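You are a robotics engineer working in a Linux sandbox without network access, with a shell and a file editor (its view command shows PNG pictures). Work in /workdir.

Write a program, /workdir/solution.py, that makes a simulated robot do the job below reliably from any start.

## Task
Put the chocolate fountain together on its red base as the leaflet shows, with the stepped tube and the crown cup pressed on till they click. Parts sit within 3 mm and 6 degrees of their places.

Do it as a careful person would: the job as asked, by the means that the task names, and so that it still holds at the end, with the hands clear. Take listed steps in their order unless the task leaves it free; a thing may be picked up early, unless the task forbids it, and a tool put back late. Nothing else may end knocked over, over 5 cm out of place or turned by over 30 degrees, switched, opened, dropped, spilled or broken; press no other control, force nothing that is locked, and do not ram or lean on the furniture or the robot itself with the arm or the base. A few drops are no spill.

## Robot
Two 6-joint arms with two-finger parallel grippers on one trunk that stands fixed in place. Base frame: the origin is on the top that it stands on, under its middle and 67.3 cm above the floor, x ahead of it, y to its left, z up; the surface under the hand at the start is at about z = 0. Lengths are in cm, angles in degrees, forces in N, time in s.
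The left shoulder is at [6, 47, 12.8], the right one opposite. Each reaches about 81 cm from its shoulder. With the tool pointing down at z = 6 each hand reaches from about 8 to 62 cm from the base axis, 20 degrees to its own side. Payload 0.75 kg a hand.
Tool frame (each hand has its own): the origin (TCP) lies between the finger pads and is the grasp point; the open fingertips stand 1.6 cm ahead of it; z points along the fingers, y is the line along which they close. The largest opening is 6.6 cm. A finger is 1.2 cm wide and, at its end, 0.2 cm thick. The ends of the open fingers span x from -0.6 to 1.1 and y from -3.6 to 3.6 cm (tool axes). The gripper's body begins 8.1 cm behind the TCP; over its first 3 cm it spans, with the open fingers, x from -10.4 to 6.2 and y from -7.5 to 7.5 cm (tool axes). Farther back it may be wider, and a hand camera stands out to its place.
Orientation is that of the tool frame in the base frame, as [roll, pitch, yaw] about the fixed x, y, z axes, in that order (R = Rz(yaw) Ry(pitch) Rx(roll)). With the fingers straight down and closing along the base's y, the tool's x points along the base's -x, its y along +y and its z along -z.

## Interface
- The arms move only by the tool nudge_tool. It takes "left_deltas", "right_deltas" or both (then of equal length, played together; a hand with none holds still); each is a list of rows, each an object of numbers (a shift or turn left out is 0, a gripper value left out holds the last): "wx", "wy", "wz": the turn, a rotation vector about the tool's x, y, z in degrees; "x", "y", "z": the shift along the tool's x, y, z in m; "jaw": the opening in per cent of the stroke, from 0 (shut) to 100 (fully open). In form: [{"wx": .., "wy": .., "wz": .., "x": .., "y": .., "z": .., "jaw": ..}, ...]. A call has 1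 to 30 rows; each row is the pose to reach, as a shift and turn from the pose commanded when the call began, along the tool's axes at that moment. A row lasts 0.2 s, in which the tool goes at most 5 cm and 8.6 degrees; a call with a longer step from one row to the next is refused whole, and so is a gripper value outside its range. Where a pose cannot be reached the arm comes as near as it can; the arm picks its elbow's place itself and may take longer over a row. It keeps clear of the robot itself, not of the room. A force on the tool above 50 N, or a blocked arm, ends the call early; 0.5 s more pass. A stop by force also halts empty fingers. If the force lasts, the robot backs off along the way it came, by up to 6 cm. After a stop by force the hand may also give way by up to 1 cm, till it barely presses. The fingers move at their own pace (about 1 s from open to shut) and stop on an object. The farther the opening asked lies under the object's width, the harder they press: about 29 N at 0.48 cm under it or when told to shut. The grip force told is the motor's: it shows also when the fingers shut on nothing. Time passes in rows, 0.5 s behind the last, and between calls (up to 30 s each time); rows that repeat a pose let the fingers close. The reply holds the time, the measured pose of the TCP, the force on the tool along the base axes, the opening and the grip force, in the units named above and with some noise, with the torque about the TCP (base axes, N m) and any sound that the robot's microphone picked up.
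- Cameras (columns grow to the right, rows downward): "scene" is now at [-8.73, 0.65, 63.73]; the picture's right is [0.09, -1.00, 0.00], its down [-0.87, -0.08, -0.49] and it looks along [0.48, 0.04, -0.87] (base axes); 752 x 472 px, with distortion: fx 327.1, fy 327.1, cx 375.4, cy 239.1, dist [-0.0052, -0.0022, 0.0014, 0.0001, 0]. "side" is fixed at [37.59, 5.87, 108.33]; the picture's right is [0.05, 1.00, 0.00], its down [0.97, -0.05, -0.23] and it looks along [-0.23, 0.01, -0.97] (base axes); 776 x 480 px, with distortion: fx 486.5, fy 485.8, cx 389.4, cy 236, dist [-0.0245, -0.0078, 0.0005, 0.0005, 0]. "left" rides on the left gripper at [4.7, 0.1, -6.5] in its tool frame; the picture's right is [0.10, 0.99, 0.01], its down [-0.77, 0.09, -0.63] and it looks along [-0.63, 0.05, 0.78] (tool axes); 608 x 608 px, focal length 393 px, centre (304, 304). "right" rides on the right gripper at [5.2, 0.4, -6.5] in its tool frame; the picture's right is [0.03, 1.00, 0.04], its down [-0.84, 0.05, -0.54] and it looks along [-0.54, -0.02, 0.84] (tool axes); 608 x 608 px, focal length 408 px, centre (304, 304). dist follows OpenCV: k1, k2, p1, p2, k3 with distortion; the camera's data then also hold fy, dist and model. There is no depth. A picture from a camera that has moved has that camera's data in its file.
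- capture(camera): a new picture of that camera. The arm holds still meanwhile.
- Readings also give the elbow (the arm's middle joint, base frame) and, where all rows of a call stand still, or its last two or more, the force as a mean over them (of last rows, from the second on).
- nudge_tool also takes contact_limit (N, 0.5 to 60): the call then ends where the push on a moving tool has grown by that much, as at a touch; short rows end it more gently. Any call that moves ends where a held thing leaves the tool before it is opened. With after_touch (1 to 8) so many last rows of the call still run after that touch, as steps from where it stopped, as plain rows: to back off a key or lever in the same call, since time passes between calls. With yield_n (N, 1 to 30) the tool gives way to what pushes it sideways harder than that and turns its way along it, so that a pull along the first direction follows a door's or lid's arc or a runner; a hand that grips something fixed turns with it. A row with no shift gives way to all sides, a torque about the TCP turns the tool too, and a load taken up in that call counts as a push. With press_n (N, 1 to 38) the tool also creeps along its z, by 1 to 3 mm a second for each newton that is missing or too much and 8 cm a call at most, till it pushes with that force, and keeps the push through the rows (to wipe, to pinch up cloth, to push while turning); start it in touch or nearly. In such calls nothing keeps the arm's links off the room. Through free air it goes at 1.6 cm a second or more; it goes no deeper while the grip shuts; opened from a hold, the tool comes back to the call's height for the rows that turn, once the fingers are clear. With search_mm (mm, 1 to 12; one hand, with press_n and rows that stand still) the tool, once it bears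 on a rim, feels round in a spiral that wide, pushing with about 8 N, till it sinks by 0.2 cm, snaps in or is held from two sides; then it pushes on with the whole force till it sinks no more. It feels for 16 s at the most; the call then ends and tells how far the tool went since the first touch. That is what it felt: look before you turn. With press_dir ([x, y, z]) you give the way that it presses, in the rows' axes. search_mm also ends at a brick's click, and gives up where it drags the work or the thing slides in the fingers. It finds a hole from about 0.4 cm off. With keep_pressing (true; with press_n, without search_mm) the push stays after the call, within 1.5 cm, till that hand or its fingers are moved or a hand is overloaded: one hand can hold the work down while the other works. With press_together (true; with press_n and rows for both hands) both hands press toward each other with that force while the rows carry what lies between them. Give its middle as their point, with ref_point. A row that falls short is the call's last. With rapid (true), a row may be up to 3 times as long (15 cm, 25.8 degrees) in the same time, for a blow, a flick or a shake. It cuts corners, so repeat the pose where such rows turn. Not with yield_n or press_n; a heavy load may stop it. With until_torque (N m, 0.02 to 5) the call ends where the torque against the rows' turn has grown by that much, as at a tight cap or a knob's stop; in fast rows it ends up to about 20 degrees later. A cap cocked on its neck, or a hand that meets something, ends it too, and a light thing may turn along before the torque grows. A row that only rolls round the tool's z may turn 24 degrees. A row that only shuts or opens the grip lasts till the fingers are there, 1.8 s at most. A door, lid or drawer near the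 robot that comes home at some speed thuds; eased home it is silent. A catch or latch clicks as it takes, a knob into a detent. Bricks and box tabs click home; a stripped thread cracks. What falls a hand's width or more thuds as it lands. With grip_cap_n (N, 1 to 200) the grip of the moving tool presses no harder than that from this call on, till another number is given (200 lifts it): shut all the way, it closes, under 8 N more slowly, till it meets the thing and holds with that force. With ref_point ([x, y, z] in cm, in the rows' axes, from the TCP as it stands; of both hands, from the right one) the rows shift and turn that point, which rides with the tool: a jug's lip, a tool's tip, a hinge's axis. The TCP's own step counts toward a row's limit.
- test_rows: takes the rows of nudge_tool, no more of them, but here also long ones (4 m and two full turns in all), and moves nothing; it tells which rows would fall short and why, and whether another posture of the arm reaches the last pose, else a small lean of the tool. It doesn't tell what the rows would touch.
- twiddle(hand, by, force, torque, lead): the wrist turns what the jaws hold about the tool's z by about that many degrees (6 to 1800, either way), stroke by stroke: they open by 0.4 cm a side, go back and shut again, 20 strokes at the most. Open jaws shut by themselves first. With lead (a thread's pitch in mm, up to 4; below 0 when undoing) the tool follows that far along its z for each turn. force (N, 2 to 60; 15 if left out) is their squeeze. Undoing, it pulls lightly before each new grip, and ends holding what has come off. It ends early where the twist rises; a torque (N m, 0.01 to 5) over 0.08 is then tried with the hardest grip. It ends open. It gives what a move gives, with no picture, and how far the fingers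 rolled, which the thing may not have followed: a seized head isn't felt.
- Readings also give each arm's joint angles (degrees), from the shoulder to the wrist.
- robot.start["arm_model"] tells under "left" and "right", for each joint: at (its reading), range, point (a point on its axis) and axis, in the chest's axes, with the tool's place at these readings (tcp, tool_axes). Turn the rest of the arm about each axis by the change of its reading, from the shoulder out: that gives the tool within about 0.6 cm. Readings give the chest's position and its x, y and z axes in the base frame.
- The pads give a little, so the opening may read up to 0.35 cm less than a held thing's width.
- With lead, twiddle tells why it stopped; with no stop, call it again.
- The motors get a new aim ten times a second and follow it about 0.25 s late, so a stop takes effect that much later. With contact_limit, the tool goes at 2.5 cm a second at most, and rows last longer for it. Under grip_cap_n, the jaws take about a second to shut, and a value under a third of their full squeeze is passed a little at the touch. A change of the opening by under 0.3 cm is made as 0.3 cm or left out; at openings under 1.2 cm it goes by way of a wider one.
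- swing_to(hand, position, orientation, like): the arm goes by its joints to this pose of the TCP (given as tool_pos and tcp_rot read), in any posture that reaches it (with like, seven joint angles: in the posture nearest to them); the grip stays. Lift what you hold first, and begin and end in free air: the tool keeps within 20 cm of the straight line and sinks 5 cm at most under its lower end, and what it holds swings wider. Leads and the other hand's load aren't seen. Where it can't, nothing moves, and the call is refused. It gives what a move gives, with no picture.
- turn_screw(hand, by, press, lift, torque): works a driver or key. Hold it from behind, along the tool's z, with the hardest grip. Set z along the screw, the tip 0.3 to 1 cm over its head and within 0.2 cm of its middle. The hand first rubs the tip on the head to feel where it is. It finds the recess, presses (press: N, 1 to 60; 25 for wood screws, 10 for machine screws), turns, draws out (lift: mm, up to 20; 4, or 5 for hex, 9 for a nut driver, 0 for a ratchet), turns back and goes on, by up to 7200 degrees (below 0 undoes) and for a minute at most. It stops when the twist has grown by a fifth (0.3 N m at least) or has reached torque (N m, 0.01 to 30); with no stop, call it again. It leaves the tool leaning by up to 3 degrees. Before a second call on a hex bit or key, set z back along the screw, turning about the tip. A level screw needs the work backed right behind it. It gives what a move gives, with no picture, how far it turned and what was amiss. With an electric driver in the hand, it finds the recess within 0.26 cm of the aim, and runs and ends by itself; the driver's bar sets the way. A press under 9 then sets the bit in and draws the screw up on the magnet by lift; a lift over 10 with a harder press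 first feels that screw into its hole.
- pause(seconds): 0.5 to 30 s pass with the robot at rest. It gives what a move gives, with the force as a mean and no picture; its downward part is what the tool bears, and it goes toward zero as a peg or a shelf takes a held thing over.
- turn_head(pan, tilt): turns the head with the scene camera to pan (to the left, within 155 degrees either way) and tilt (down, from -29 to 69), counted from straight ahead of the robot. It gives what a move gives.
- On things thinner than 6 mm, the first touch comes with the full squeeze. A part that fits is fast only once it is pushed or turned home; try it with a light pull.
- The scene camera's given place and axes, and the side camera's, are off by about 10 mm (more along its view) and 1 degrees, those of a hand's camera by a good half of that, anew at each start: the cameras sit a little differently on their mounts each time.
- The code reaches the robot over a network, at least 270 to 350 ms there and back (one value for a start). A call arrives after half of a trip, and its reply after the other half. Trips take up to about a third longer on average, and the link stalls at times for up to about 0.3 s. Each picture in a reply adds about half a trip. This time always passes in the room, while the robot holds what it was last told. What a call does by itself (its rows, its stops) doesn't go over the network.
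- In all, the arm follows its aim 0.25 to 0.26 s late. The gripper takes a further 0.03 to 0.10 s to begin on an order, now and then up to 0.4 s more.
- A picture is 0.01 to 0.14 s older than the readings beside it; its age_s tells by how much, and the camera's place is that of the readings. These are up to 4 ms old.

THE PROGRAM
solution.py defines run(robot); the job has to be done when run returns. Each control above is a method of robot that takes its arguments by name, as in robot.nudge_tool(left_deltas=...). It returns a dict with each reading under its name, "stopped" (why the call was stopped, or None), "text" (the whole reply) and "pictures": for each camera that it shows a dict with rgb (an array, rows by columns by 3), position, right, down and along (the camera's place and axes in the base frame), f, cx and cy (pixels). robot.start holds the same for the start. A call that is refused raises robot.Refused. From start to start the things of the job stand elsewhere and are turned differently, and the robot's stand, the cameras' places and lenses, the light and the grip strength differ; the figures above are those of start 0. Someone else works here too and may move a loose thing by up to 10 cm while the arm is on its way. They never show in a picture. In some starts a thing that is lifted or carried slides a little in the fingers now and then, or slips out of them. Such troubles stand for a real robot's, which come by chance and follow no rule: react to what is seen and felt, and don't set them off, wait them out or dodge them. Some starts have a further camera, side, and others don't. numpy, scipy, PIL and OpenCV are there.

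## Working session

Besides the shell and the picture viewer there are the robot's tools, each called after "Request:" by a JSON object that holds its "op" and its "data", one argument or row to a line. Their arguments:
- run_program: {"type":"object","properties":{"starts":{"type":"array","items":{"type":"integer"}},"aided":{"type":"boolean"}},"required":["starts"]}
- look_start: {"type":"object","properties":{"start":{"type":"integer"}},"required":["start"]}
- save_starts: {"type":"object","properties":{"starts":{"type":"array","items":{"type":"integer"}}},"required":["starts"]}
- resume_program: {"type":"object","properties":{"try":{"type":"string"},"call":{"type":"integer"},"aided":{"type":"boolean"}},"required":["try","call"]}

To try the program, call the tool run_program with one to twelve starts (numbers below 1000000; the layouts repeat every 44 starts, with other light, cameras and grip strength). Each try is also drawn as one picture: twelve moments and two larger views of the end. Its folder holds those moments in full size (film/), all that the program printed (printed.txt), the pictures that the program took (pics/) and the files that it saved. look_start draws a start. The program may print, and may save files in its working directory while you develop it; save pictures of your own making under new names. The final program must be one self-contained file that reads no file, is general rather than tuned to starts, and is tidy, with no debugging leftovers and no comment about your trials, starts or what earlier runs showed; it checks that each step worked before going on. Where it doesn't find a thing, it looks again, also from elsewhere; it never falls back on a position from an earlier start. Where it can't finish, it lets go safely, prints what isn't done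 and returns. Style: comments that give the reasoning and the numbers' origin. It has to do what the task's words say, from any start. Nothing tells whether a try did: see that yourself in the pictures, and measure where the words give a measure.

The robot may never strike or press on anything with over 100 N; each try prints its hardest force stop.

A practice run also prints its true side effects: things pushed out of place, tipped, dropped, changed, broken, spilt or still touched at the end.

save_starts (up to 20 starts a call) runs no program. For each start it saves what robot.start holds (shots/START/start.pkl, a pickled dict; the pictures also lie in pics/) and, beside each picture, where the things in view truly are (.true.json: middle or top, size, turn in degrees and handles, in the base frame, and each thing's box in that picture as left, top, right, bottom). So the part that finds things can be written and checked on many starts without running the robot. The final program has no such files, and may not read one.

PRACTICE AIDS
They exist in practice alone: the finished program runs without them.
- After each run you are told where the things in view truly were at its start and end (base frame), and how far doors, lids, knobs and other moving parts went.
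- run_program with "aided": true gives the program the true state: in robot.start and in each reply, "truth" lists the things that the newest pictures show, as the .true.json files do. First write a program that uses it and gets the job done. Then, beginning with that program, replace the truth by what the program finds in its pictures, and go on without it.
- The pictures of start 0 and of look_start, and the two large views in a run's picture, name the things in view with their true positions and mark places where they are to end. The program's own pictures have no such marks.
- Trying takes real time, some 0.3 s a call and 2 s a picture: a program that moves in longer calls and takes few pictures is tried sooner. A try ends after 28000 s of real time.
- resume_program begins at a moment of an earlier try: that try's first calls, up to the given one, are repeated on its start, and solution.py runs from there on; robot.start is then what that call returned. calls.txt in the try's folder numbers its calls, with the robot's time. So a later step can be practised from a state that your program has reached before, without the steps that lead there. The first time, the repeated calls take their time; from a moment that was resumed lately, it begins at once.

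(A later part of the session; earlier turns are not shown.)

```bash
cd /workdir && cat src/e_arm.py src/f_room.py
```

```text
# -------------------------------------------------------------------------------------------------- arms

STROKE = 6.65  # opening at 100 per cent
SLOP = [0.03] * 3 + [0.0012] * 3  # what the faults of the links leave unexplained at the tool
CREEP = [0.03, 0.06, 0.03, 0.008, 0.02, 0.01]  # by how much a part shifts and turns in the fingers in one move
GIVE = np.array([0.25, 0.25, 0.25, 0.7, 0.3, 7.0])  # measured degrees by which each joint yields to 1 N m


class Arm:
    """One arm: where its tool truly is, and moves that allow for the friction in its joints."""

    def __init__(self, robot, side, belief, readings):
        self.robot, self.side, self.belief, self.readings = robot, side, belief, readings
        # The arm's foot stands some millimetres off; each joint's zero is off, the wrist's by degrees.
        self.faults = []
        for axis, zero in zip(JOINT_AXES, (0.7, 0.5, 0.6, 2.0, 2.0, 2.0)):
            spread = np.array([0.05] * 3 + [0.001] * 3 if self.faults else [0.35, 0.35, 0.15, 0.003, 0.003, 0])
            spread[3 + axis] = np.radians(zero)
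            self.faults.append(belief.add(spread))
        self.slop = belief.add(SLOP)
        self.mount_fault = belief.add([0.02] * 3 + [0.002] * 3)
        self.joints = self.read_joints()
        self.mount = inv(forward(side, self.joints)) @ camera_pose(readings["pictures"][side])
        self.aim = self.joints - self.friction(self.joints)[0]  # rows count from the robot's aim, which it doesn't tell
        self.stick = np.zeros(6)  # where each joint's aim lies in its band of friction, from -1 to 1
        self.grip = None  # the grip in which it holds a part
        self.heard_snap = False

    def read(self, name):
        return np.array(self.readings[f"{self.side}_{name}"], float)

    @property
    def opening(self):
        return float(self.read("opening"))

    @property
    def held(self):
        return self.grip and self.grip.part

    def read_joints(self):
        """The joint angles, worked out from the tool's pose, which is read more finely than they are."""
        rough = (np.delete(self.read("joint angles"), 2) - JOINT_ZERO) * JOINT_SIGN[self.side]
        tool = shift(self.read("tool_pos"))
        tool[:3, :3] = Rotation.from_euler("xyz", self.read("tcp_rot"), degrees=True).as_matrix()
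        fine = inverse(self.side, tool)
        return fine if abs(fine - rough).max() < 2 else rough

    def chain(self, joints=None):
        parts = links(self.side, self.joints if joints is None else joints)
        return [item for pair in zip(parts, self.faults) for item in pair] + [FLANGE, self.slop]

    def camera_chain(self):
        return self.chain() + [self.mount_fault, self.mount]

    @property
    def pose(self):
        return self.belief.pose(self.chain())

    @property
    def posture(self):
        """The true joint angles."""
        zeros = [self.belief.mean[block][3 + axis] for block, axis in zip(self.faults, JOINT_AXES)]
        return self.joints + np.degrees(zeros)

    @property
    def in_hand(self):
        return inv(self.pose) @ self.held.pose

    @property
    def load(self):
        """Balls that cover what the hand holds, in tool axes."""
        return moved_balls(self.in_hand, part_balls(self.held)) if self.held else None

    def solve(self, tool, near):
        """Joint angles that truly bring the tool to a pose, worked out from the posture `near`."""
        joints = near
        for _ in range(4):
            fault = inv(self.belief.pose(self.chain(joints))) @ forward(self.side, joints)
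            joints = inverse(self.side, tool @ fault)
            if np.isnan(joints).any():
                break
        if leeway(joints) < 0.5:
            raise Trouble(f"the {self.side} arm does not reach there")
        return joints

    def friction(self, joints):
        """How far each joint sags from its aim, and how far the aim has to lead for it to move. Both were
        measured in slow steps up and down; the shoulder's grow with the torque that it bears."""
        elbow, tool = skeleton(self.side, np.r_[0, joints[1:]])
        out = np.array([elbow[X], (tool @ inv(FLANGE))[X, 3], tool[X, 3]]) - SHOULDER[self.side][X]
        torque = out @ [0.117, 0.112, 0.039]
        return (np.array([0, 0.08 + 0.113 * torque, 0.48, 0, 0.12, 0]),
                np.array([0.11, 0.3 + 0.055 * abs(torque), 0.45, 0.2, 0.28, 0.2]))

    def lead(self):
        """How far each joint's aim lies beyond what sag and friction take up. This is what pushes on things."""
        sag, band = self.friction(self.joints)
        return self.aim - self.joints + sag - 0.8 * self.stick * band

    def note(self, reply):
        self.readings.update(reply)
        before, self.joints = self.joints, self.read_joints()
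        self.belief.renew(self.slop, SLOP, keep=np.exp(-norm(self.joints - before) / 60))
        self.heard_snap |= any(sound in str(reply.get("heard")) for sound in ("snap", "click"))
        amiss = reply["stopped"] or next((reply[key] for key in reply if "out of reach" in key), None)
        if amiss:  # the robot then aims at where the arm stands
            self.aim, self.stick = self.joints.copy(), np.zeros(6)
        if self.held:
            part = self.held
            self.belief.loosen(part.block, CREEP)
            if "left the tool" in str(amiss) or self.opening < max(0.4 * self.grip.width, self.grip.width - 0.8):
                self.grip = None
                part.forget()
                raise Trouble(f"the {part.name} has left the fingers")
        if amiss:
            raise Trouble(f"the {self.side} arm stopped short: {amiss}")

    def send(self, aims, opening=None, **options):
        """Plays a list of joint aims as rows; steps too long for a row (5 cm, 8.6 degrees) are halved."""
        waiting, aims = list(aims), [self.aim]
        while waiting:
            step = six_of(inv(forward(self.side, aims[-1])) @ forward(self.side, waiting[0]))
            if norm(step[:3]) > 4.8 or np.degrees(norm(step[3:])) > 8.3:
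                waiting.insert(0, (aims[-1] + waiting[0]) / 2)
            else:
                aims.append(waiting.pop(0))
        for first in range(1, len(aims), 30):
            batch, rows = aims[first:first + 30], []
            for aim in batch:
                step = six_of(inv(forward(self.side, self.aim)) @ forward(self.side, aim))
                values = np.r_[step[:3] / 100, np.degrees(step[3:])].tolist()
                rows.append(dict(zip(("x", "y", "z", "wx", "wy", "wz"), values)))
                if opening is not None:
                    rows[-1]["jaw"] = float(np.clip(100 * opening / STROKE, 0, 100))
            try:
                reply = self.robot.nudge_tool(**{f"{self.side}_deltas": rows}, **options)
            except self.robot.Refused as refusal:
                raise Trouble(f"the {self.side} arm refused a move: {refusal}") from None
            self.aim = batch[-1].copy()
            self.note(reply)

    def set_jaws(self, opening, **options):
        self.send([self.aim], opening, **options)

    def follow(self, path):
        """Leads the joints through a list of angles. Each aim runs ahead by the joint's friction; on a change of
        direction only most of the band is crossed, since falling short is mended more easily than overshooting."""
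        start, last, lead, stick, aims = self.joints, self.joints, self.lead(), self.stick, []
        for joints in path:
            stick = np.where(abs(joints - last) > 0.04, np.sign(joints - last), stick)
            sag, band = self.friction(joints)
            aims.append(joints + lead - sag + 0.8 * stick * band)
            last = joints
        pushed = np.clip(self.stick + (aims[-1] - self.aim) / (0.8 * band), -1, 1)
        self.send(aims)
        self.stick = np.where(abs(self.joints - start) > 0.04, stick, pushed)

    def sweep(self, route, pace):
        """Goes from posture to posture by the joints, in rows of about `pace` cm, setting off and ending gently."""
        path = []
        for first, last in zip([self.joints] + route, route):
            count = int(norm((last - first) * SWEEP) / pace) + 1
            path += [first + (last - first) * share for share in np.r_[(np.arange(count) + 0.5) / count, 1]]
        self.follow(path)
        self.aim -= self.lead() / 3  # in free air nothing is pushed, so a lead shows that the aim is reckoned wrong

    def line(self, tool, pace):
        """Joint angles along the straight way to a pose, `pace` cm (or 2 * pace degrees) apart."""
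        start = self.pose
        way = six_of(inv(start) @ tool)
        count = int(max(norm(way[:3]), np.degrees(norm(way[3:])) / 2) / pace) + 1
        path = [self.joints]
        for share in np.arange(1, count + 1) / count:
            path.append(self.solve(start @ rigid(way * share), path[-1]))
        return path[1:]

    def glide(self, tool, pace=2.0):
        self.follow(self.line(tool, pace))

    def settle(self, tool, within, point=np.zeros(3), tries=6):
        """Corrects until a point of the tool is `within` its place sideways, and within twice that in height."""
        for _ in range(tries):
            if norm(self.read("wrist_force")) > 15:  # more than friction shows as, so the hand bears on something
                self.relax()
                break
            miss = apply(self.pose, point) - apply(tool, point)
            if norm(miss * [1, 1, 0.5]) < within:
                break
            self.glide(tool, 0.8)

    def press_home(self, point):
        """Presses straight down with a point of the tool, ever harder, until it clicks or the point slides off. Each
        joint's aim moves by as much as that joint yields, so the hand stays put and doesn't push the tower aside."""
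        heights = apply(forward(self.side, self.joints + 0.01 * np.eye(7, 6)), point)[:, Z]
        levers = (heights[-1] - heights[:6]) / np.radians(0.01) / 100
        for _ in range(14):
            sunk = heights[-1] - apply(forward(self.side, self.joints), point)[Z]
            # A push fit takes up to about 28 N, friction hides some more, and the robot stops at 50.
            if self.heard_snap or sunk > 0.9 or self.read("wrist_force")[Z] > 40:
                break
            self.send([self.aim + 4 * GIVE * levers] * 2)
        self.relax()

    def relax(self):
        """Takes all push off the tool, so that nothing springs away when the fingers open."""
        self.send([self.joints - self.friction(self.joints)[0]])
        self.stick = np.zeros(6)

    def let_go(self, opening, back):
        """Opens the fingers and draws them back. Opened under load, the robot eases the arm and tells of that."""
        self.grip, self.heard_snap = None, False
        with suppress(Trouble):
            self.set_jaws(opening)
        self.glide(self.pose @ lift(-back), 1.0)


# ---------------------------------------------------------------------------------------------- free room

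# Balls that cover a hand, as x, y, z in tool axes and radius. A finger's y counts from half the opening.
HAND_BALLS = np.array([[0, 0, -16, 4], [0, 0, -12, 4], [-4, 0, -11, 3], [-8, 0, -10.7, 3], [-9.5, 0, -12.5, 3],
                       [3.5, 0, -8.5, 1.5], [5.2, 0, -7, 1.4], *([0, y, -8.2, 2.8] for y in (-5.4, -1.8, 1.8, 5.4))])
FINGER_BALLS = np.array([[0.3, 0.6, 0, 0.3], [0, 1.1, -2.4, 1.5], [0, 1.6, -4.6, 2.2]])
# The camera's pole leans back from the origin to the head; each arm has a turret and a box behind it.
FIXED_BALLS = np.vstack([
    np.linspace([0, 0, 4, 3.5], [-15, 0, 60, 2.5], 16), [[0, 0, 0, 6.5], [-13, 0, 65, 8]],
    *(np.array([[0, 0, -9, 9.5], [0, 0, -1, 7.5], [-13, 0, -10, 8.5]]) + [*at, 0] for at in SHOULDER.values())])
FEET = [box([-16, y - 13, 0], [18, y + 13, 1.5]) for _, y, _ in SHOULDER.values()]  # of the arms, and of the pole
FEET.append(np.vstack([ring(9, 0, 12), ring(7.5, 9, 12)]))
# Points on the arms' mounting plates, raised by the margin at which the robot stops itself.
PLATES = np.vstack([np.mgrid[-4:18:1.5, -10.5:11:1.5, 3:4].reshape(3, -1).T + [0, y, 0]
                    for _, y, _ in SHOULDER.values()])
PARKED = np.array([0.0, -30, -5, 0, 100, 0])  # drawn back and high, out of the other arm's way

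Ways = namedtuple("Ways", "ease index postures")


def balls_between(first, last, count, radius):
    centres = np.moveaxis(np.linspace(first, last, count), 0, -2)
    return np.concatenate([centres, np.full(centres.shape[:-1] + (1,), radius)], -1)


def moved_balls(pose, balls):
    centres = apply(pose, balls[:, :3])
    return np.concatenate([centres, np.broadcast_to(balls[:, 3:], centres.shape[:-1] + (1,))], -1)


def part_balls(part):
    """Balls that cover a part, in its own frame."""
    if part.radius < 2.9:
        return balls_between(UP * part.radius / 2, UP * (part.height - part.radius / 2), 7, part.radius)
    thick = part.height / 2
    return np.c_[ring(part.radius - 0.7 * thick, thick, 12), np.full(12, 1.1 * thick)]


def arm_balls(side, joints, opening, load=None):
    """Balls that cover the upper arm, the forearm and the hand with its load."""
    elbow, tool = skeleton(side, joints)
    fingers = FINGER_BALLS + [0, opening / 2, 0, 0]
    hand = np.vstack([HAND_BALLS, fingers, fingers * [1, -1, 1, 1]] + ([] if load is None else [load]))
    waist, upper = links(side, joints)[:2]
    return (moved_balls(waist @ upper, balls_between(0 * UP, UPPER_ARM[Z] * UP, 6, 5.5)),
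            balls_between(elbow, apply(tool, -HAND * UP), 7, 3.8), moved_balls(tool, hand))


def gap(balls, others):
    """The least distance between two sets of balls."""
    one, two = balls[..., :3], others[..., :3]
    square = (one ** 2).sum(-1)[..., None] + (two ** 2).sum(-1)[..., None, :] - 2 * one @ np.swapaxes(two, -1, -2)
    return (np.sqrt(np.maximum(square, 0)) - balls[..., 3:] - others[..., None, :, 3]).min((-1, -2))


class Room:
    """All that an arm must keep clear of: the table, points on things, and balls on the rest of the robot."""

    FAR = 6.0  # distances beyond this are all the same to the planner

    def __init__(self, side, table, points, balls):
        self.side, self.table, self.tree = side, table, cKDTree(points)
        self.balls = np.vstack([FIXED_BALLS, balls])

    def clearance(self, joints, opening, load=None):
        upper, fore, hand = arm_balls(self.side, joints, opening, load)
        own = np.concatenate([fore, hand], -2)
        things = self.tree.query(own[..., :3], eps=0.05, distance_upper_bound=self.FAR + 4)[0]
        things = (np.minimum(things, own[..., Z] - self.table + 0.5) - own[..., 3]).min(-1)
        itself = gap(hand, np.concatenate([upper, fore[..., :5, :]], -2)) + 1.5
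        return np.minimum(np.minimum(things, self.FAR), np.minimum(gap(own, self.balls), itself))

    def ease(self, joints, opening, load=None):
        """How well an arm works in a posture, from 0 (not at all) to 1: it should be clear of things, off its
        end stops, and straight neither in the wrist nor in the elbow, where small moves need large turns."""
        ease = np.nan_to_num(np.minimum(joints[..., 4] - 12, joints[..., 2] + 68) / 25, nan=-1)
        ease = np.clip(np.minimum(ease, (leeway(joints) - 4) / 15), 0, 1)
        possible = ease > 0
        if possible.any():
            ease[possible] *= np.clip(self.clearance(joints[possible], opening, load) / 2, 0, 1) ** 0.5
        return ease

    def rate(self, ways, opening, liking=1.0):
        """Rates ways (a stack of lists of tool poses); gives those that can be gone, the easiest first."""
        joints = inverse(self.side, ways)
        joints[np.nan_to_num(abs(np.diff(joints, axis=1)), nan=999).max((1, 2), initial=0) > 50] = np.nan
        untwisted = 1 - 0.1 * np.nan_to_num(abs(joints[:, 0, 3:]).sum(-1)) / 360
        ease = self.ease(joints, opening).min(-1) * untwisted * liking
        index = np.argsort(-ease)[:(ease > 0).sum()]
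        return Ways(ease[index], index, joints[index])

    def route(self, start, goal, opening, load=None):
        """Postures by which the arm gets from start to goal, with as much air round it as can be had."""
        ends = self.clearance(np.array([start, goal]), opening, load)

        def clear(first, last):
            way = np.linspace(first, last, int(abs((last - first) * SWEEP).max() / 2.5) + 2)
            # Close to an end that has little air itself, less is asked for.
            away = abs(way[:, None] - [start, goal]).max(-1)
            return (self.clearance(way, opening, load) > np.minimum((ends - 0.5 + away / 15).min(-1), air)).all()

        for air in (4, 2.5, 1.5):
            route = connect(start, goal, clear)
            if route:
                return route
        raise Trouble(f"the {self.side} arm finds no free way")


def connect(start, goal, clear):
    """Grows random branches from both postures until two of them can be joined; None if that doesn't happen."""
    if clear(start, goal):
        return [start, goal]
    dice = np.random.default_rng(0)
    trees = [[start]], [[goal]]
    for scatter in np.geomspace(1.5, 35, 300):
        via = start + np.clip(dice.uniform(-0.3, 1.3), 0, 1) * (goal - start)
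        # Drawing the arm back and up is the likeliest way round things; the wrist keeps the hand's slope.
        drawn = dice.uniform(0, min(scatter / 8, 1)) * (PARKED - via)[1:3]
        via = via + np.r_[0, drawn, 0, -drawn.sum() * np.cos(np.radians(via[3])), 0] + scatter * dice.standard_normal(6)
        via = np.clip(via, [-170, -50, -66, -170, 18, -170], JOINT_HIGH - 5)
        if apply(forward("left", np.r_[0, via[1:]]), -HAND * UP)[X] < SHOULDER["left"][X] + 6:
            continue  # a wrist right over the shoulder leaves the posture undefined
        joined = []
        for tree in trees:
            for branch in sorted(tree, key=lambda way: norm((way[-1] - via) * SWEEP) + 20 * len(way))[:2]:
                if clear(branch[-1], via):
                    tree.append(branch + [via])
                    joined.append(branch)
                    break
        if len(joined) == 2:
            return joined[0] + [via] + joined[1][::-1]
    return None
```

```bash
cd /workdir && cat src/g_cell.py src/h_survey.py
```

```text
# ---------------------------------------------------------------------------------------------- work cell

BALL_CORNERS = np.vstack([ring(1, 0, 8), ring(0.7, 0.7, 6), ring(0.7, -0.7, 6), UP, -UP])

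Guess = namedtuple("Guess", "bonus support anchor spread tail")  # how likely it seems, and arguments for Part.put
Outcome = namedtuple("Outcome", "match guess middle mean cov")


class Cell:
    """The robot among the things: taking pictures, measuring parts in them, and getting about."""

    def __init__(self, robot):
        self.robot, self.belief, self.readings = robot, Belief(), dict(robot.start)
        self.arms = {side: Arm(robot, side, self.belief, self.readings) for side in SHOULDER}
        self.parts = {name: Part(name, self.belief) for name in SHAPES}
        self.scene_fault = self.belief.add([0.7, 0.7, 1.3, 0.013, 0.013, 0.013])  # its stated error
        self.clutter = np.zeros((0, 3))  # points on the things that are no parts

    @property
    def table(self):
        return self.belief.mean[self.belief.table][Z]

    def known(self, *without):
        return [part for part in self.parts.values() if part.known and part not in without]

    def tower(self, *without):
        return [part for part in self.known(*without) if part.name == BASE or isinstance(part.support, Part)]

    def other(self, arm):
        return next(other for other in self.arms.values() if other is not arm)

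    def look(self, camera, picture=None):
        """A view from a camera, in which all that the robot hides is marked."""
        picture = picture or self.robot.capture(camera=camera)["pictures"][camera]
        carrier = self.arms.get(camera)
        view = View(picture, carrier.camera_chain() if carrier else [camera_pose(picture), self.scene_fault])
        into_camera = inv(self.belief.pose(view.chain))
        balls = [FIXED_BALLS]
        for arm in self.arms.values():
            fingers, body = hand_blocks(arm.opening)
            for block in fingers if arm is carrier else fingers + body:
                view.cover(apply(into_camera @ arm.pose, block))
            balls += arm_balls(arm.side, arm.joints, arm.opening)[:2]
        for ball in moved_balls(into_camera, np.vstack(balls)):
            if ball[Z] > 3 * ball[3]:
                view.cover(ball[:3] + ball[3] * BALL_CORNERS)
        return view

    def fit(self, view, part):
        return Fit(view, part, self.known(part))

    def measure(self, view, *parts):
        """Corrects the belief by each part that the view shows where it is expected; gives those parts."""
        seen = []
        for part in parts:
            fit = self.fit(view, part)
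            if fit.good:
                fit.accept()
                seen.append(part)
        return seen

    def track(self, view, part, block, spread, gain=0.05):
        """Measures a part; True if it is seen. A block of the belief may jump by about `spread`, if that makes the
        match better by `gain`."""
        fit, cov = self.fit(view, part), self.belief.cov
        if fit.score is not None:
            self.belief.cov = cov.copy()
            self.belief.loosen(block, spread)
            jumped = self.fit(view, part)
            self.belief.cov = cov
            if jumped.good and jumped.score > fit.score + gain:
                fit = jumped
        if fit.good:
            fit.accept()
        return fit.good

    def sight(self, view, part):
        """How well a view should show a part: near and whole is best."""
        skin = apply(inv(self.belief.pose(view.chain)), part.skin)
        return view.shows(skin).mean() ** 3 * view.focal[0] / norm(skin.mean(0))

    def choose(self, part, guesses, views, match):
        """Tries each guess on the four views that show it best. The part is put where the best one leads if that
        reaches `match`, and is forgotten otherwise. Gives the part's middle for each guess, the best first."""
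        before, outcomes = (self.belief.mean, self.belief.cov), []
        for guess in guesses:
            self.belief.mean, self.belief.cov = map(np.copy, before)
            part.put(*guess[1:])
            total, weight = 0.0, 0.5 if len(views) > 1 else 1e-9  # of many views, poor sights alone prove little
            for view in sorted(views, key=lambda view: -self.sight(view, part))[:4]:
                fit = self.fit(view, part)
                if fit.score is not None:
                    fit.accept()
                    total, weight = total + self.sight(view, part) * fit.score, weight + self.sight(view, part)
            outcomes.append(Outcome(total / weight, guess, part.skin.mean(0), self.belief.mean, self.belief.cov))
        outcomes.sort(key=lambda outcome: -outcome.match - outcome.guess.bonus)
        self.belief.mean, self.belief.cov = before
        part.forget()
        if outcomes and outcomes[0].match > match:
            part.put(*outcomes[0].guess[1:])
            self.belief.mean, self.belief.cov = outcomes[0].mean, outcomes[0].cov
        return [outcome.middle for outcome in outcomes]

    def room(self, arm, *without, other_at=None):
        """What is in an arm's way, leaving out some parts."""
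        other = self.other(arm)
        points = [part.skin for part in self.known(arm.held, *without)]
        balls = arm_balls(other.side, other.posture if other_at is None else other_at, other.opening, other.load)
        return Room(arm.side, self.table, np.vstack([self.clutter, PLATES, *points]), np.vstack(balls))

    def travel(self, arm, goal):
        """Takes an arm through free room to a posture."""
        route = self.room(arm).route(arm.posture, goal, arm.opening, arm.load)
        vias = [np.clip(via + arm.joints - arm.posture, JOINT_LOW + 2, JOINT_HIGH - 2) for via in route[1:-1]]
        arm.sweep(vias + [arm.solve(forward(arm.side, goal), goal)], pace=2.2 if arm.held else 3.5)

    def park(self, arm):
        if abs(arm.posture - PARKED).max() > 8:
            self.travel(arm, PARKED)

    def aim_camera(self, arm, room, target, distance, slope, liking):
        """Aims an arm's camera at a point, as nearly from that distance and slope as the arm can do it with ease;
        `liking` rates the camera's places. False if there is no such place."""
        distances, slopes, headings, rolls = (grid.ravel() for grid in np.meshgrid(
            distance * np.array([1, 1.25, 1.6, 2.1]), np.clip(slope + np.array([-15, 0, 12, 25]), 10, 89),
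            np.arange(0, 360, 15), (0, 180)))
        # The target is put 8 degrees off the picture's middle, on the side away from the fingers.
        cameras = (shift(target) @ turn(Z, headings) @ turn(Y, 90 + slopes) @ lift(-distances) @ turn(Z, 90 + rolls)
                   @ turn(X, -8))
        places = cameras[:, :3, 3]
        sight_lines = np.linspace(target + 10 * (places - target) / distances[:, None], places, 8)
        unobstructed = np.clip(room.tree.query(sight_lines, distance_upper_bound=3)[0].min(0) / 3, 0.2, 1)
        liking = liking(places) * unobstructed * distance / distances / (1 + ((slopes - slope) / 25) ** 2)
        ways = room.rate((cameras @ inv(arm.mount))[:, None], arm.opening, liking)
        if len(ways.ease):
            self.travel(arm, ways.postures[0, 0])
        return len(ways.ease) > 0


# ------------------------------------------------------------------------------------------------ survey

# Cubes of 1 cm over all that the arms reach, up to the height of the tallest thing there, the leaflet.
CUBES = np.moveaxis(np.mgrid[-25:86, -72:76, 0.5:26], 0, -1).astype(np.float32)
BLOCK = 1.4  # height of the drying peg's block, on which the auger may stand


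def disc(radius):
    return cv2.getStructuringElement(cv2.MORPH_ELLIPSE, (2 * radius + 1,) * 2)


def bare_wood(view, camera):
    """The pixels that show the bare table and the heading of its grain; None if the view has too little of it. The
    wood has one tint, and streaks that all run one way; things have edges across them, another tint or no streaks."""
    rows, columns = np.indices(view.clear.shape)
    flat = (np.dstack([columns, rows]) - view.centre) / view.focal
    rays = np.dstack([flat, np.ones(rows.shape)]) @ camera[:3, :3].T
    spots = camera[:2, 3] + rays[..., :2] * camera[Z, 3] / np.maximum(-rays[..., 2:], 1e-3)
    glare = view.rgb.max(2) > 248
    # The wood is learnt from the stretch between the arms, which is mostly bare.
    sample = (abs(spots - [30, 0]) < [22, 50]).all(2) & (view.clear > 0) & ~glare & (rows % 5 + columns % 5 == 0)
    if sample.sum() < 150:
        return None
    smooth = np.log(blur(view.rgb, 1.3) + 25)
    dx, dy = (cv2.Sobel(smooth, -1, *order) / 8 for order in ((1, 0), (0, 1)))

    def change(heading, where=...):
        way = turn(Z, heading)[:3, Y] @ camera[:3, :3]
        way = way[:2] - way[Z] * flat[where]
        return abs(dx[where] * way[..., :1] + dy[where] * way[..., 1:]).max(-1) / norm(way, axis=-1)

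    few = sample.nonzero()
    grain = min(range(-30, 31), key=lambda heading: np.minimum(change(heading, few), 0.02).mean())
    along, across = change(grain), change(grain + 90)
    tint = blur(smooth - smooth.mean(2, keepdims=True), 1.5)
    odd = norm(tint - np.median(tint[few], 0), axis=2)
    plain = ((along < 0.008 + 3 * np.median(along[few])) & (across < 0.03 + 3 * np.median(across[few]))
             & (glare | (odd < 0.06 + 1.5 * np.median(odd[few]))))
    plain = cv2.morphologyEx(np.uint8(plain), cv2.MORPH_CLOSE, disc(1)) & view.clear
    inner = np.float32(cv2.erode(plain, disc(2)))
    usual = np.average((across - along)[few], weights=inner[few] + 1e-9)
    streaked = blur(np.minimum(across - along, 2 * usual) * inner, 7) > 0.25 * usual * blur(inner, 7)
    wood = cv2.morphologyEx(plain & (streaked | glare), cv2.MORPH_OPEN, disc(7))
    patches = ndimage.label(wood)[0]
    wood &= np.bincount(patches.ravel())[patches] > 2500
    return ndimage.binary_dilation(wood, iterations=6, mask=plain), grain  # shadows round things drown the streaks


def rests(part):
    """The ways in which a part can rest on the table, each as a list of poses with its middle over the origin."""
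    skin = apply(part.belief.stretch(), part.shape.skin)
    tipped = turn(Y, np.arange(1.0 if part.name in (BASE, BASIN) else 181.0)) @ lift(-skin[:, Z].mean())
    height = -apply(tipped, skin)[..., Z].min(1)
    for tilt in np.flatnonzero(height == ndimage.minimum_filter1d(height, 15, mode="mirror")):
        yield lift(height[tilt]) @ turn(Z, np.arange(0, 360 if tilt % 180 else 1, 15)) @ tipped[tilt]
    if part.name == AUGER:
        yield [lift(BLOCK * part.belief.stretch()[Z, Z])]


def guesses_at(part, pose, spread, bonus=0.0):
    """Guesses for a part that rests near a pose over the table. The auger's flight may be turned any way."""
    anchor = shift(apply(pose, UP * part.height / 2)) @ turn(Z, bearing(pose[:3, Z]))
    if 10 < lean(pose) < 170:
        spreads, own_axis = [spread, spread, 0.1, 0, 0.02, spread / 5], X
    else:
        spreads, own_axis = [spread, spread, 0.1 if part.name == AUGER else 0.03, 0.005, 0.005, 0], Z
    spreads[3 + own_axis] = 0.4 * part.keyed
    return [Guess(bonus, None, anchor, spreads, inv(anchor) @ pose @ turn(Z, spin)) for spin in part.spins]


class Survey:
    """Pictures of the table from many sides, and what they tell together: which cubes are filled, and by what."""

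    def __init__(self, cell):
        self.cell, self.belief = cell, cell.belief
        self.views, self.woods = [], {}
        self.filled = self.on_table = self.footed = None

    def add(self, *views):
        for view in views:
            # The pictures are matched only after the arms have moved on, so each keeps a slop of its own.
            view.chain = view.chain + [self.belief.add(np.multiply(SLOP, 2))]
        self.views += views
        self.align(views, self.cell.known())
        woods = {view: bare_wood(view, self.belief.pose(view.chain)) for view in views}
        self.woods.update({view: wood for view, wood in woods.items() if wood})

    def align(self, views, parts):
        """Corrects views by parts that have been found, the plainest sights first."""
        for view, part in sorted(product(views, parts), key=lambda pair: -self.cell.sight(*pair)):
            self.cell.measure(view, part)

    def count(self):
        """Works out for each cube what share of the views see an unknown thing there, and where the table ends."""
        votes = np.zeros((2, *CUBES.shape[:3]))
        for view, (wood, _) in self.woods.items():
            into_camera = inv(self.belief.pose(view.chain))
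            unexplained = copy(view)
            for known in FEET + [part.skin for part in self.cell.known()]:
                unexplained.cover(apply(into_camera, known))
            pixels = view.pixels(apply(into_camera @ lift(self.cell.table), CUBES))
            seen = view.at(np.where(wood, 2, unexplained.clear), pixels)
            votes += [seen == 1, seen == 2]
        self.filled = (votes[0] + 0.15) / (votes.sum(0) + 0.3)
        plan = CUBES[:, :, 0]
        for part in self.cell.known():
            self.filled[cKDTree(part.skin[:, :2]).query(plan[..., :2])[0] < min(2, part.radius - 0.6)] = 0
        # The table's sides run across its grain. Between the arms' feet and the leaflet both are in plain sight.
        patches = ndimage.label(self.filled[..., 0] < 0.33)[0]
        top = patches == np.bincount(patches[patches > 0]).argmax()
        grain = np.median([grain for _, grain in self.woods.values()])
        depth, width, _ = np.moveaxis(apply(turn(Z, -grain), plan), -1, 0)
        right, left = np.percentile(width[top & (abs(plan[..., X] - 30) < 11)], [1, 99])
        self.on_table = (width > right) & (width < left) & (depth > np.percentile(depth[top], 0.5))
        self.on_table &= ((plan[..., X] > 13) | (abs(plan[..., Y]) < 38)) & (norm(plan, axis=-1) > 9)  # not on FEET
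        self.footed = (self.filled[..., :3].mean(2) > 0.35) & (votes[0, ..., 0] > 1)

    def clutter(self):
        """Points on the things that are no known parts. They stand on the table, so a column of cubes counts
        only if its foot is filled, and only as far up as it is filled on the whole."""
        self.count()
        heights = np.pad(np.cumsum(self.filled - 0.6, 2), ((0, 0), (0, 0), (1, 0))).argmax(2)
        heights *= self.on_table & self.footed
        solid = CUBES[..., Z] < ndimage.grey_opening(heights, 2)[..., None]
        return CUBES[solid & ~ndimage.binary_erosion(solid)] + self.cell.table * UP

    def candidates(self, part):
        """The resting poses in which a part best fills the filled cubes while those round it are empty."""
        self.count()
        places = np.argwhere((self.filled[..., 1] > 0.4) & self.on_table)
        around = np.mgrid[-14:15, -14:15, :26].reshape(3, -1).T
        filled, dice = np.pad(self.filled, ((0, 14), (0, 14), (0, 0)), constant_values=1), np.random.default_rng(0)
        for poses in rests(part):
            rated, chosen = [], []
            for pose in poses:
                skin = cKDTree(apply(pose @ self.belief.stretch(), part.shape.skin))
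                away = skin.query(around + 0.5 * UP, distance_upper_bound=3.5)[0]
                filling = 0
                for sign, zone in ((1, away < 0.6), (-1, (away > 2) & (away < 3.5))):
                    x, y, z = dice.permutation(around[zone])[:300].T
                    filling = filling + sign * filled[places[:, :1] + x, places[:, 1:] + y, z].mean(1)
                rated += [(filling[i], shift(CUBES[(*places[i], 0)] * [1, 1, 0]) @ pose)
                          for i in np.argsort(-filling)[:80]]
            for filling, pose in sorted(rated, key=lambda entry: -entry[0]):
                ends = apply(pose, [0 * UP, part.height * UP])
                if filling > 0.1 and len(chosen) < 7 and all(abs(ends - other).max() > 3.5 for other in chosen):
                    chosen.append(ends)
                    yield filling, pose

    def find(self, part, match, hints):
        """Finds a part if it matches that well somewhere; gives the likeliest places for it."""
        guesses = [guess for filling, pose in self.candidates(part)
                   for guess in guesses_at(part, pose, 0.6, filling / 2 + 0.12 * (abs(lean(pose) - part.lean) < 20))]
        places = []
        for place in self.cell.choose(part, guesses + hints, self.views, match):
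            if all(norm(place - other) > 8 for other in places):
                places.append(place)
        if part.known:
            self.align(self.views, [part])
        return places
```

```bash
cd /workdir && cat src/i_plan.py src/j_scout.py src/c_belief.py
```

```text
# ---------------------------------------------------------------------------------------------- planning

# The leaflet's order. For each part: what it sits on, and how high its foot then is over that one's foot.
SEATS = {BASIN: (BASE, 6.77), AUGER: (BASE, 8.4), WIDE: (BASIN, 0.28), LARGE: (WIDE, 4.75), STEPPED: (WIDE, 8.2),
         MIDDLE: (STEPPED, 1.25), SMALL: (STEPPED, 5.35), CROWN: (STEPPED, 9.2), GUIDE: (CROWN, 0.47)}
# For each part: radius and height of the plain stretch by which it is taken, the best slope of the fingers (0 is
# level with the camera below, 90 straight down, more has the camera on top), and the other slopes that will do.
GRIPS = {BASIN: (1.55, 1.1, 105, (72, 80, 90, 98, 112, 118, 123)),
         AUGER: (0.39, 17.2, 45, (5, 15, 25, 35, 55, 65)),
         WIDE: (1.99, 8.0, 25, (0, 10, 18, 32)),
         LARGE: (2.43, 3.2, 32, (26, 29, 35)),
         STEPPED: (1.82, 4.8, 25, (5, 12, 18, 32)),
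         MIDDLE: (2.24, 2.9, 36, (28, 32, 42)),
         SMALL: (2.05, 2.6, 40, (30, 34, 48, 56)),
         CROWN: (2.6, 2.3, 60, (31, 35, 42, 50, 70, 80, 90)),
         GUIDE: (1.06, 3.4, 50, (26, 32, 40, 60, 70, 80, 90))}
# A second stretch on each long part, by which it is drawn clear if it has come to lie against something.
SPARE_GRIPS = {AUGER: (1.05, 1.2), WIDE: (1.99, 3.0), STEPPED: (1.63, 8.6)}
PINCH = np.array([0.3, 0, 1.0])  # the fingers meet at their tips, so things are taken there and not at the TCP
SPINS = np.arange(0.0, 360, 10)
RISE = 5.0  # a part is lifted this far before it is carried: over the flat parts, yet no long fall
HOVER = 6.0  # from this far back the camera has a part well in sight, and the fingers are still clear of it

Move = namedtuple("Move", "ease arm grip spin hover spot")  # it ends at the spot or, without one, on the seat


class Grip:
    """A way to hold a part. The part is round, so the hand may come from any side: that is the spin."""

    def __init__(self, part, slope, radius, height):
        width, _, tall, _ = np.diag(part.belief.stretch())
        self.part, self.slope, self.height, self.width = part, slope, height * tall, 2 * radius * width
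        self.opening = min(self.width + 2.2, STROKE)
        self.liking = 1 / (1 + min(abs(slope - GRIPS[part.name][2]), 45) / 100)
        self.in_hand = shift(PINCH) @ turn(Y, -90 - slope)

    def tool(self, pose, spin):
        return pose @ turn(Z, spin) @ lift(self.height) @ inv(self.in_hand)

    def access(self, room, pose, rise):
        """The ways to have the part in this grip at a pose, and their spins."""
        spins = SPINS
        if is_lying(pose):  # a lying part is taken from above
            spins = bearing(-pose[Z, :3]) + np.array([-20, -10, 0, 10, 20])
        ways = approaches(room, self.tool(pose, spins), self.opening, rise)
        return ways, spins[ways.index]


def approaches(room, tools, opening, rise):
    """Rates poses of the tool on a part, each with the fingers drawn back, on the part, and raised with it by
    half of `rise` and by all of it. The fingers should close level, and their tips stay off the table."""
    ways = np.stack([tools @ lift(-HOVER), tools, lift(rise / 2) @ tools, lift(rise) @ tools], 1)
    tips = apply(tools, np.vstack(on_both_fingers(FINGER_EDGE, opening)))[..., Z].min(-1) - room.table
    return room.rate(ways, opening, (1 - abs(tools[:, Z, Y])) * np.clip(0.5 + 3 * tips, 0, 1))


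def nearness(postures, others):
    """Near 1 for postures that are alike; between such, the way is short and the hand stays level."""
    return 1 / (1 + abs(postures - others).sum(-1) / 600)


class Planner:
    """Chooses the arm and the grip for a part."""

    def __init__(self, cell, part, failures=()):
        self.cell, self.part, self.failures = cell, part, failures
        self.rooms = {arm: cell.room(arm, part, other_at=PARKED) for arm in cell.arms.values()}
        *stretch, best, slopes = GRIPS[part.name]
        self.grips = [Grip(part, slope, *stretch) for slope in (best, *slopes)]
        # Away from the tower, the fingers may slope in any way in which the part itself leaves room for them.
        reach = 120 if part.radius < 3 else 90 - min(slopes)
        self.all_grips = self.grips + [Grip(part, 90 + off, *stretch) for off in range(-120, 121, 15)
                                       if abs(off) <= reach]
        if part.name in SPARE_GRIPS and is_lying(part.pose):
            self.all_grips += [Grip(part, slope, *SPARE_GRIPS[part.name]) for slope in (-30, 0, 30, 150, 180, 210)]

    def access(self, grips, pose, rise):
        return {(arm, grip): grip.access(room, pose, rise) for arm, room in self.rooms.items() for grip in grips}

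    def link(self, origin, goal, spot=None):
        """The easiest move in one grip between two poses, given the access to each."""
        best = Move(0, *[None] * 5)
        for (arm, grip), (end, end_spins) in goal.items():
            start, spins = origin[arm, grip]
            ease = np.minimum.outer(start.ease, end.ease) * nearness(start.postures[:, None, -1], end.postures[:, -1])
            if grip.part.keyed and spot is None:
                ease *= np.subtract.outer(spins, end_spins).round(-1) % 90 == 0
            for failure in self.failures:  # after a failure, another way is worth trying
                ease *= np.clip(abs(start.postures[:, :1] - failure.hover).sum(-1) / 200, 0.1, 1)
            if ease.max(initial=0) * grip.liking > best.ease:
                way = ease.max(1).argmax()
                best = Move(ease.max() * grip.liking, arm, grip, spins[way], start.postures[way, 0], spot)
        return best

    def spots(self):
        """Poses on free stretches of the table between the arms."""
        part = self.part
        places = shift(np.mgrid[16:53:3, -33:34:3, :1].reshape(3, -1).T + self.cell.table * UP)
        things = np.vstack([self.cell.clutter, PLATES] + [other.skin for other in self.cell.known(part)])
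        things, spots = cKDTree(things[:, :2]), []
        poses = [np.eye(4)] if part.name != AUGER else []  # it would hardly stay standing
        if part.height > 2 * part.radius:
            poses += [pose for group in rests(part) for pose in group[::3] if 80 < lean(pose) < 100]
        for pose in poses:
            balls = moved_balls(places @ pose, part_balls(part))
            free = (things.query(balls[..., :2])[0] - balls[..., 3]).min(1)
            for _ in range(4 if is_lying(pose) else 10):
                if free.max() > 2:
                    spots.append(places[free.argmax()] @ pose)
                    free[norm(places - places[free.argmax()], axis=(1, 2)) < 8] = 0
        return spots

    def next_move(self, seat, headroom):
        """The move to the seat. If that is awkward or impossible, a move to a spot from which it is easy."""
        goal = self.access(self.grips, seat, headroom)
        best = self.link(self.access(self.grips, self.part.pose, RISE), goal)
        if best.ease < 0.25 and not self.part.support:
            origin = self.access(self.all_grips, self.part.pose, RISE)
            for spot in self.spots():
                between = self.access(self.all_grips, spot, RISE)
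                first = self.link(origin, between, spot)
                ease = (0.35 if is_lying(spot) else 0.5) * min(first.ease, self.link(between, goal).ease)  # it may roll
                if ease > best.ease:
                    best = first._replace(ease=ease)
        if not best.ease:
            raise Trouble(f"neither arm gets at the {self.part.name}")
        return best


# ---------------------------------------------------------------------------------------------- scouting

# Postures from which a hand's camera looks down from about 50 cm: far out, then drawn in.
LOOKOUTS = {side: np.array([[inward * waist, 8, -30, 0, 72, 165] for waist in (0, 32, 65)]
                           + [[inward * waist, -22, -15, 0, 72, 165] for waist in (95, 60, 25, -10)], float)
            for side, inward in (("left", -1), ("right", 1))}
SEARCH_ORDER = (BASE, BASIN, LARGE, MIDDLE, SMALL, WIDE, CROWN, STEPPED, AUGER, GUIDE)  # the plainest first
SURE = 0.45  # a part that matches less well than this from afar gets a closer look


def pin_match(view, base, headings):
    """How well the base's square pin matches a view from above at each heading. Its top and the hub under it are
    bright, while the chamfer between them mirrors the red base, which is dark in green and blue."""
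    solids = inv(base.belief.pose(view.chain)) @ base.pose @ base.belief.stretch() @ turn(Z, headings)
    brightness, match = np.log(view.rgb[..., 1:].sum(2) + 30), 0
    nudges = np.mgrid[-3:3.1:0.25, -3:3.1:0.25].reshape(2, -1).T[:, None, None]
    for half, height, weight in ((0.16, 10.1, 1), (0.26, 10.0, -2), (0.38, 9.85, 1)):
        side = np.linspace([half, -0.85 * half, height], [half, 0.85 * half, height], 8)
        pixels = view.pixels(apply(solids, np.vstack(apply(turn(Z, [0, 90, 180, 270]), side)))) + nudges
        match = match + weight * ndimage.map_coordinates(brightness, pixels.T[::-1], order=1).mean(0)
    return match.max(1)


class Scout(Cell):
    """Finds out how things stand."""

    def wake(self):
        """Lifts both hands out of the still unknown room, and finds how their cameras sit."""
        for arm in self.arms.values():
            arm.sweep([np.where([1, 0, 0, 1, 0, 1], arm.joints, PARKED)], pace=3.5)
        for arm in self.arms.values():
            self.park(arm)
        for arm in self.arms.values():
            for posture in LOOKOUTS[arm.side]:
                mount, match = true_mount(self.look(arm.side), arm.mount, arm.opening)
                if match > 0.75:  # a dark background behind a finger lowers it from 0.8
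                    arm.mount = mount
                    break
                self.travel(arm, posture)
            else:
                raise Trouble(f"the {arm.side} camera does not make out its fingers")
            self.park(arm)

    def close_looks(self, target, distance, slope):
        """Views of a point from the hands that get there, with the camera kept above all that may stand about."""
        for arm in sorted(self.arms.values(), key=lambda arm: norm(SHOULDER[arm.side] - target)):
            if self.aim_camera(arm, self.room(arm), target, distance, slope, lambda places: places[:, Z] > 23):
                view = self.look(arm.side)
                self.measure(view, *self.known())
                self.park(arm)
                yield view

    def track_tower(self, view):
        """Measures the tower, which someone may have moved; True if some of it was seen."""
        tower = sorted(self.tower(), key=lambda part: -part.radius * self.sight(view, part))
        place, moved = self.parts[BASE].block, [4, 4, 0, 0, 0, 0]
        for part in tower[:2]:
            if self.measure(view, part) or part.radius > 4 and self.track(view, part, place, moved, gain=0.25):
                self.measure(view, *[other for other in tower if other is not part])
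                return True
        return bool(self.measure(view, *tower[2:]))

    def survey(self, hints):
        """Looks the table over and finds all loose parts anew. `hints` gives further guesses for a part."""
        from_hands, from_head = [], []
        for arm in self.arms.values():
            self.park(arm)
        for arm in self.arms.values():
            arm.set_jaws(STROKE)
            for posture in LOOKOUTS[arm.side]:
                self.travel(arm, posture)
                from_hands.append(self.look(arm.side))
            self.park(arm)
        for pan in (0, -30, 30):
            self.robot.turn_head(pan=pan, tilt=58)
            from_head.append(self.look("scene"))
        for part in self.known(*self.tower()):
            part.forget()
        if self.tower():
            self.track_tower(from_head[0])
        survey, unknowns = Survey(self), len(self.belief.mean)
        try:
            # The head's pictures agree among themselves at once; those of the hands are tied in by base and basin.
            for views, names in ((from_head, SEARCH_ORDER[:2]), (from_hands, SEARCH_ORDER)):
                survey.add(*views)
                missing = [self.parts[name] for name in names if not self.parts[name].known]
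                places = {part: survey.find(part, SURE, hints(part)) for part in missing}
            for part in missing:
                if part.known and lean(part.pose) > 135:  # from afar, a slim part looks much the same either way up
                    part.forget()
                for place in places[part][:3]:
                    if not part.known:
                        self.clutter = survey.clutter()
                        survey.add(*self.close_looks(place, 27, 45 if place[Z] > 6 else 70))
                        survey.find(part, part.match, hints(part))
            self.clutter = survey.clutter()
        finally:
            self.belief.drop_from(unknowns)

    def find_pin(self):
        """Turns the base's frame so that its axes run along the sides of the pin."""
        base, headings = self.parts[BASE], np.arange(0.0, 90, 3)
        looks = self.close_looks(apply(base.pose, base.height * UP), 16, 80)
        matches = [pin_match(view, base, headings) for view in looks if self.track_tower(view)]
        if not matches:
            raise Trouble("neither camera gets the base's pin in sight")
        base.tail = base.tail @ turn(Z, np.degrees(np.angle(sum(matches) @ np.exp(4j * np.radians(headings)))) / 4)
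# ------------------------------------------------------------------------------------------------ belief

class Belief:
    """Mean and covariance of all unknowns. A pose is described by a chain: a list of fixed matrices and of
    slices of six unknowns, each of which stands for a small shift and turn at that place of the chain."""

    def __init__(self):
        self.mean, self.cov = np.zeros(0), np.zeros((0, 0))
        self.size = self.add([0.06, 0.05])
        self.mean[self.size] = 0.93
        self.table = self.add([0, 0, 0.7, 0, 0, 0])

    def add(self, spread):
        block = slice(len(self.mean), len(self.mean) + len(spread))
        self.mean, self.cov = np.pad(self.mean, (0, len(spread))), np.pad(self.cov, (0, len(spread)))
        self.loosen(block, spread)
        return block

    def drop_from(self, index):
        self.mean, self.cov = self.mean[:index], self.cov[:index, :index]

    def loosen(self, block, spread):
        self.cov[block, block] += np.diag(np.square(spread))

    def renew(self, block, spread, keep=0.0):
        """Forgets a block, all but the share `keep`."""
        self.mean[block] *= keep
        self.cov[block, :] *= keep
        self.cov[:, block] *= keep
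        self.loosen(block, np.multiply(spread, np.sqrt(1 - keep ** 2)))

    def pose(self, chain, mean=None):
        return self.trace(chain, self.mean if mean is None else mean)[0]

    @staticmethod
    def trace(chain, mean):
        """A chain's pose, and its frame at each of its blocks."""
        pose, stops = np.eye(4), []
        for item in chain:
            if isinstance(item, slice):
                pose = pose @ rigid(mean[item])
                stops.append((item, pose))
            else:
                pose = pose @ item
        return pose, stops

    def relative(self, chain, viewer, mean):
        """The pose of `chain` in the frame of `viewer`, and how the unknowns shift it, turn it (both in its own
        axes) and size it: a matrix of eight rows."""
        (pose, stops), (origin, viewer_stops) = self.trace(chain, mean), self.trace(viewer, mean)
        slopes, back = np.zeros((8, len(mean))), inv(pose)
        for sign, group in ((1, stops), (-1, viewer_stops)):
            for block, frame in group:
                local = back @ frame
                axes, (x, y, z) = local[:3, :3], local[:3, 3]
                slopes[:3, block] += sign * np.hstack([axes, np.array([[0, -z, y], [z, 0, -x], [-y, x, 0]]) @ axes])
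                slopes[3:6, block.start + 3:block.stop] += sign * axes
        slopes[6:, self.size] = np.eye(2)
        return inv(origin) @ pose, slopes

    def stretch(self, mean=None):
        width, height = (self.mean if mean is None else mean)[self.size]
        return np.diag([width, width, height, 1.0])

    def corrected(self, slopes, weight, pull):
        """Mean and covariance after a measurement, given as information (weight, pull) on slopes @ change."""
        cross = self.cov @ slopes.T
        gain = cross @ inv(np.eye(len(pull)) + weight @ slopes @ cross)
        cov = self.cov - gain @ weight @ cross.T
        return self.mean + gain @ pull, (cov + cov.T) / 2


class Part:
    """A piece of the fountain: on the table, in a hand or on the tower."""

    def __init__(self, name, belief):
        self.name, self.shape, self.belief = name, SHAPES[name], belief
        # The share of its outline that has to lie on edges. The cream auger and the mirroring tube are faint.
        self.match = 0.3 if name in (AUGER, STEPPED) else 0.42
        self.keyed = name == AUGER  # with its flight and its square socket, it matters how that one is turned
        self.spins = range(0, 360, 60) if self.keyed else [0]
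        self.lean = 90 if name == STEPPED else 0  # how it most likely rests
        self.block = belief.add(np.zeros(6))
        self.support = self.anchor = self.tail = None

    def put(self, support, anchor, spread, tail=np.eye(4)):
        """Takes the part to be at anchor @ tail on its support (a part, an arm, or None for the table), give or
        take `spread` in the anchor's axes."""
        self.support, self.anchor, self.tail = support, anchor, tail
        self.belief.renew(self.block, spread)

    def forget(self):
        self.support = self.anchor = None

    @property
    def known(self):
        return self.anchor is not None

    def chain(self):
        return (self.support.chain() if self.support else [self.belief.table]) + [self.anchor, self.block, self.tail]

    @property
    def pose(self):
        return self.belief.pose(self.chain())

    @property
    def skin(self):
        return apply(self.pose @ self.belief.stretch(), self.shape.skin)

    @property
    def radius(self):
        return self.shape.radius * self.belief.stretch()[X, X]

    @property
    def height(self):
        return self.shape.height * self.belief.stretch()[Z, Z]
```

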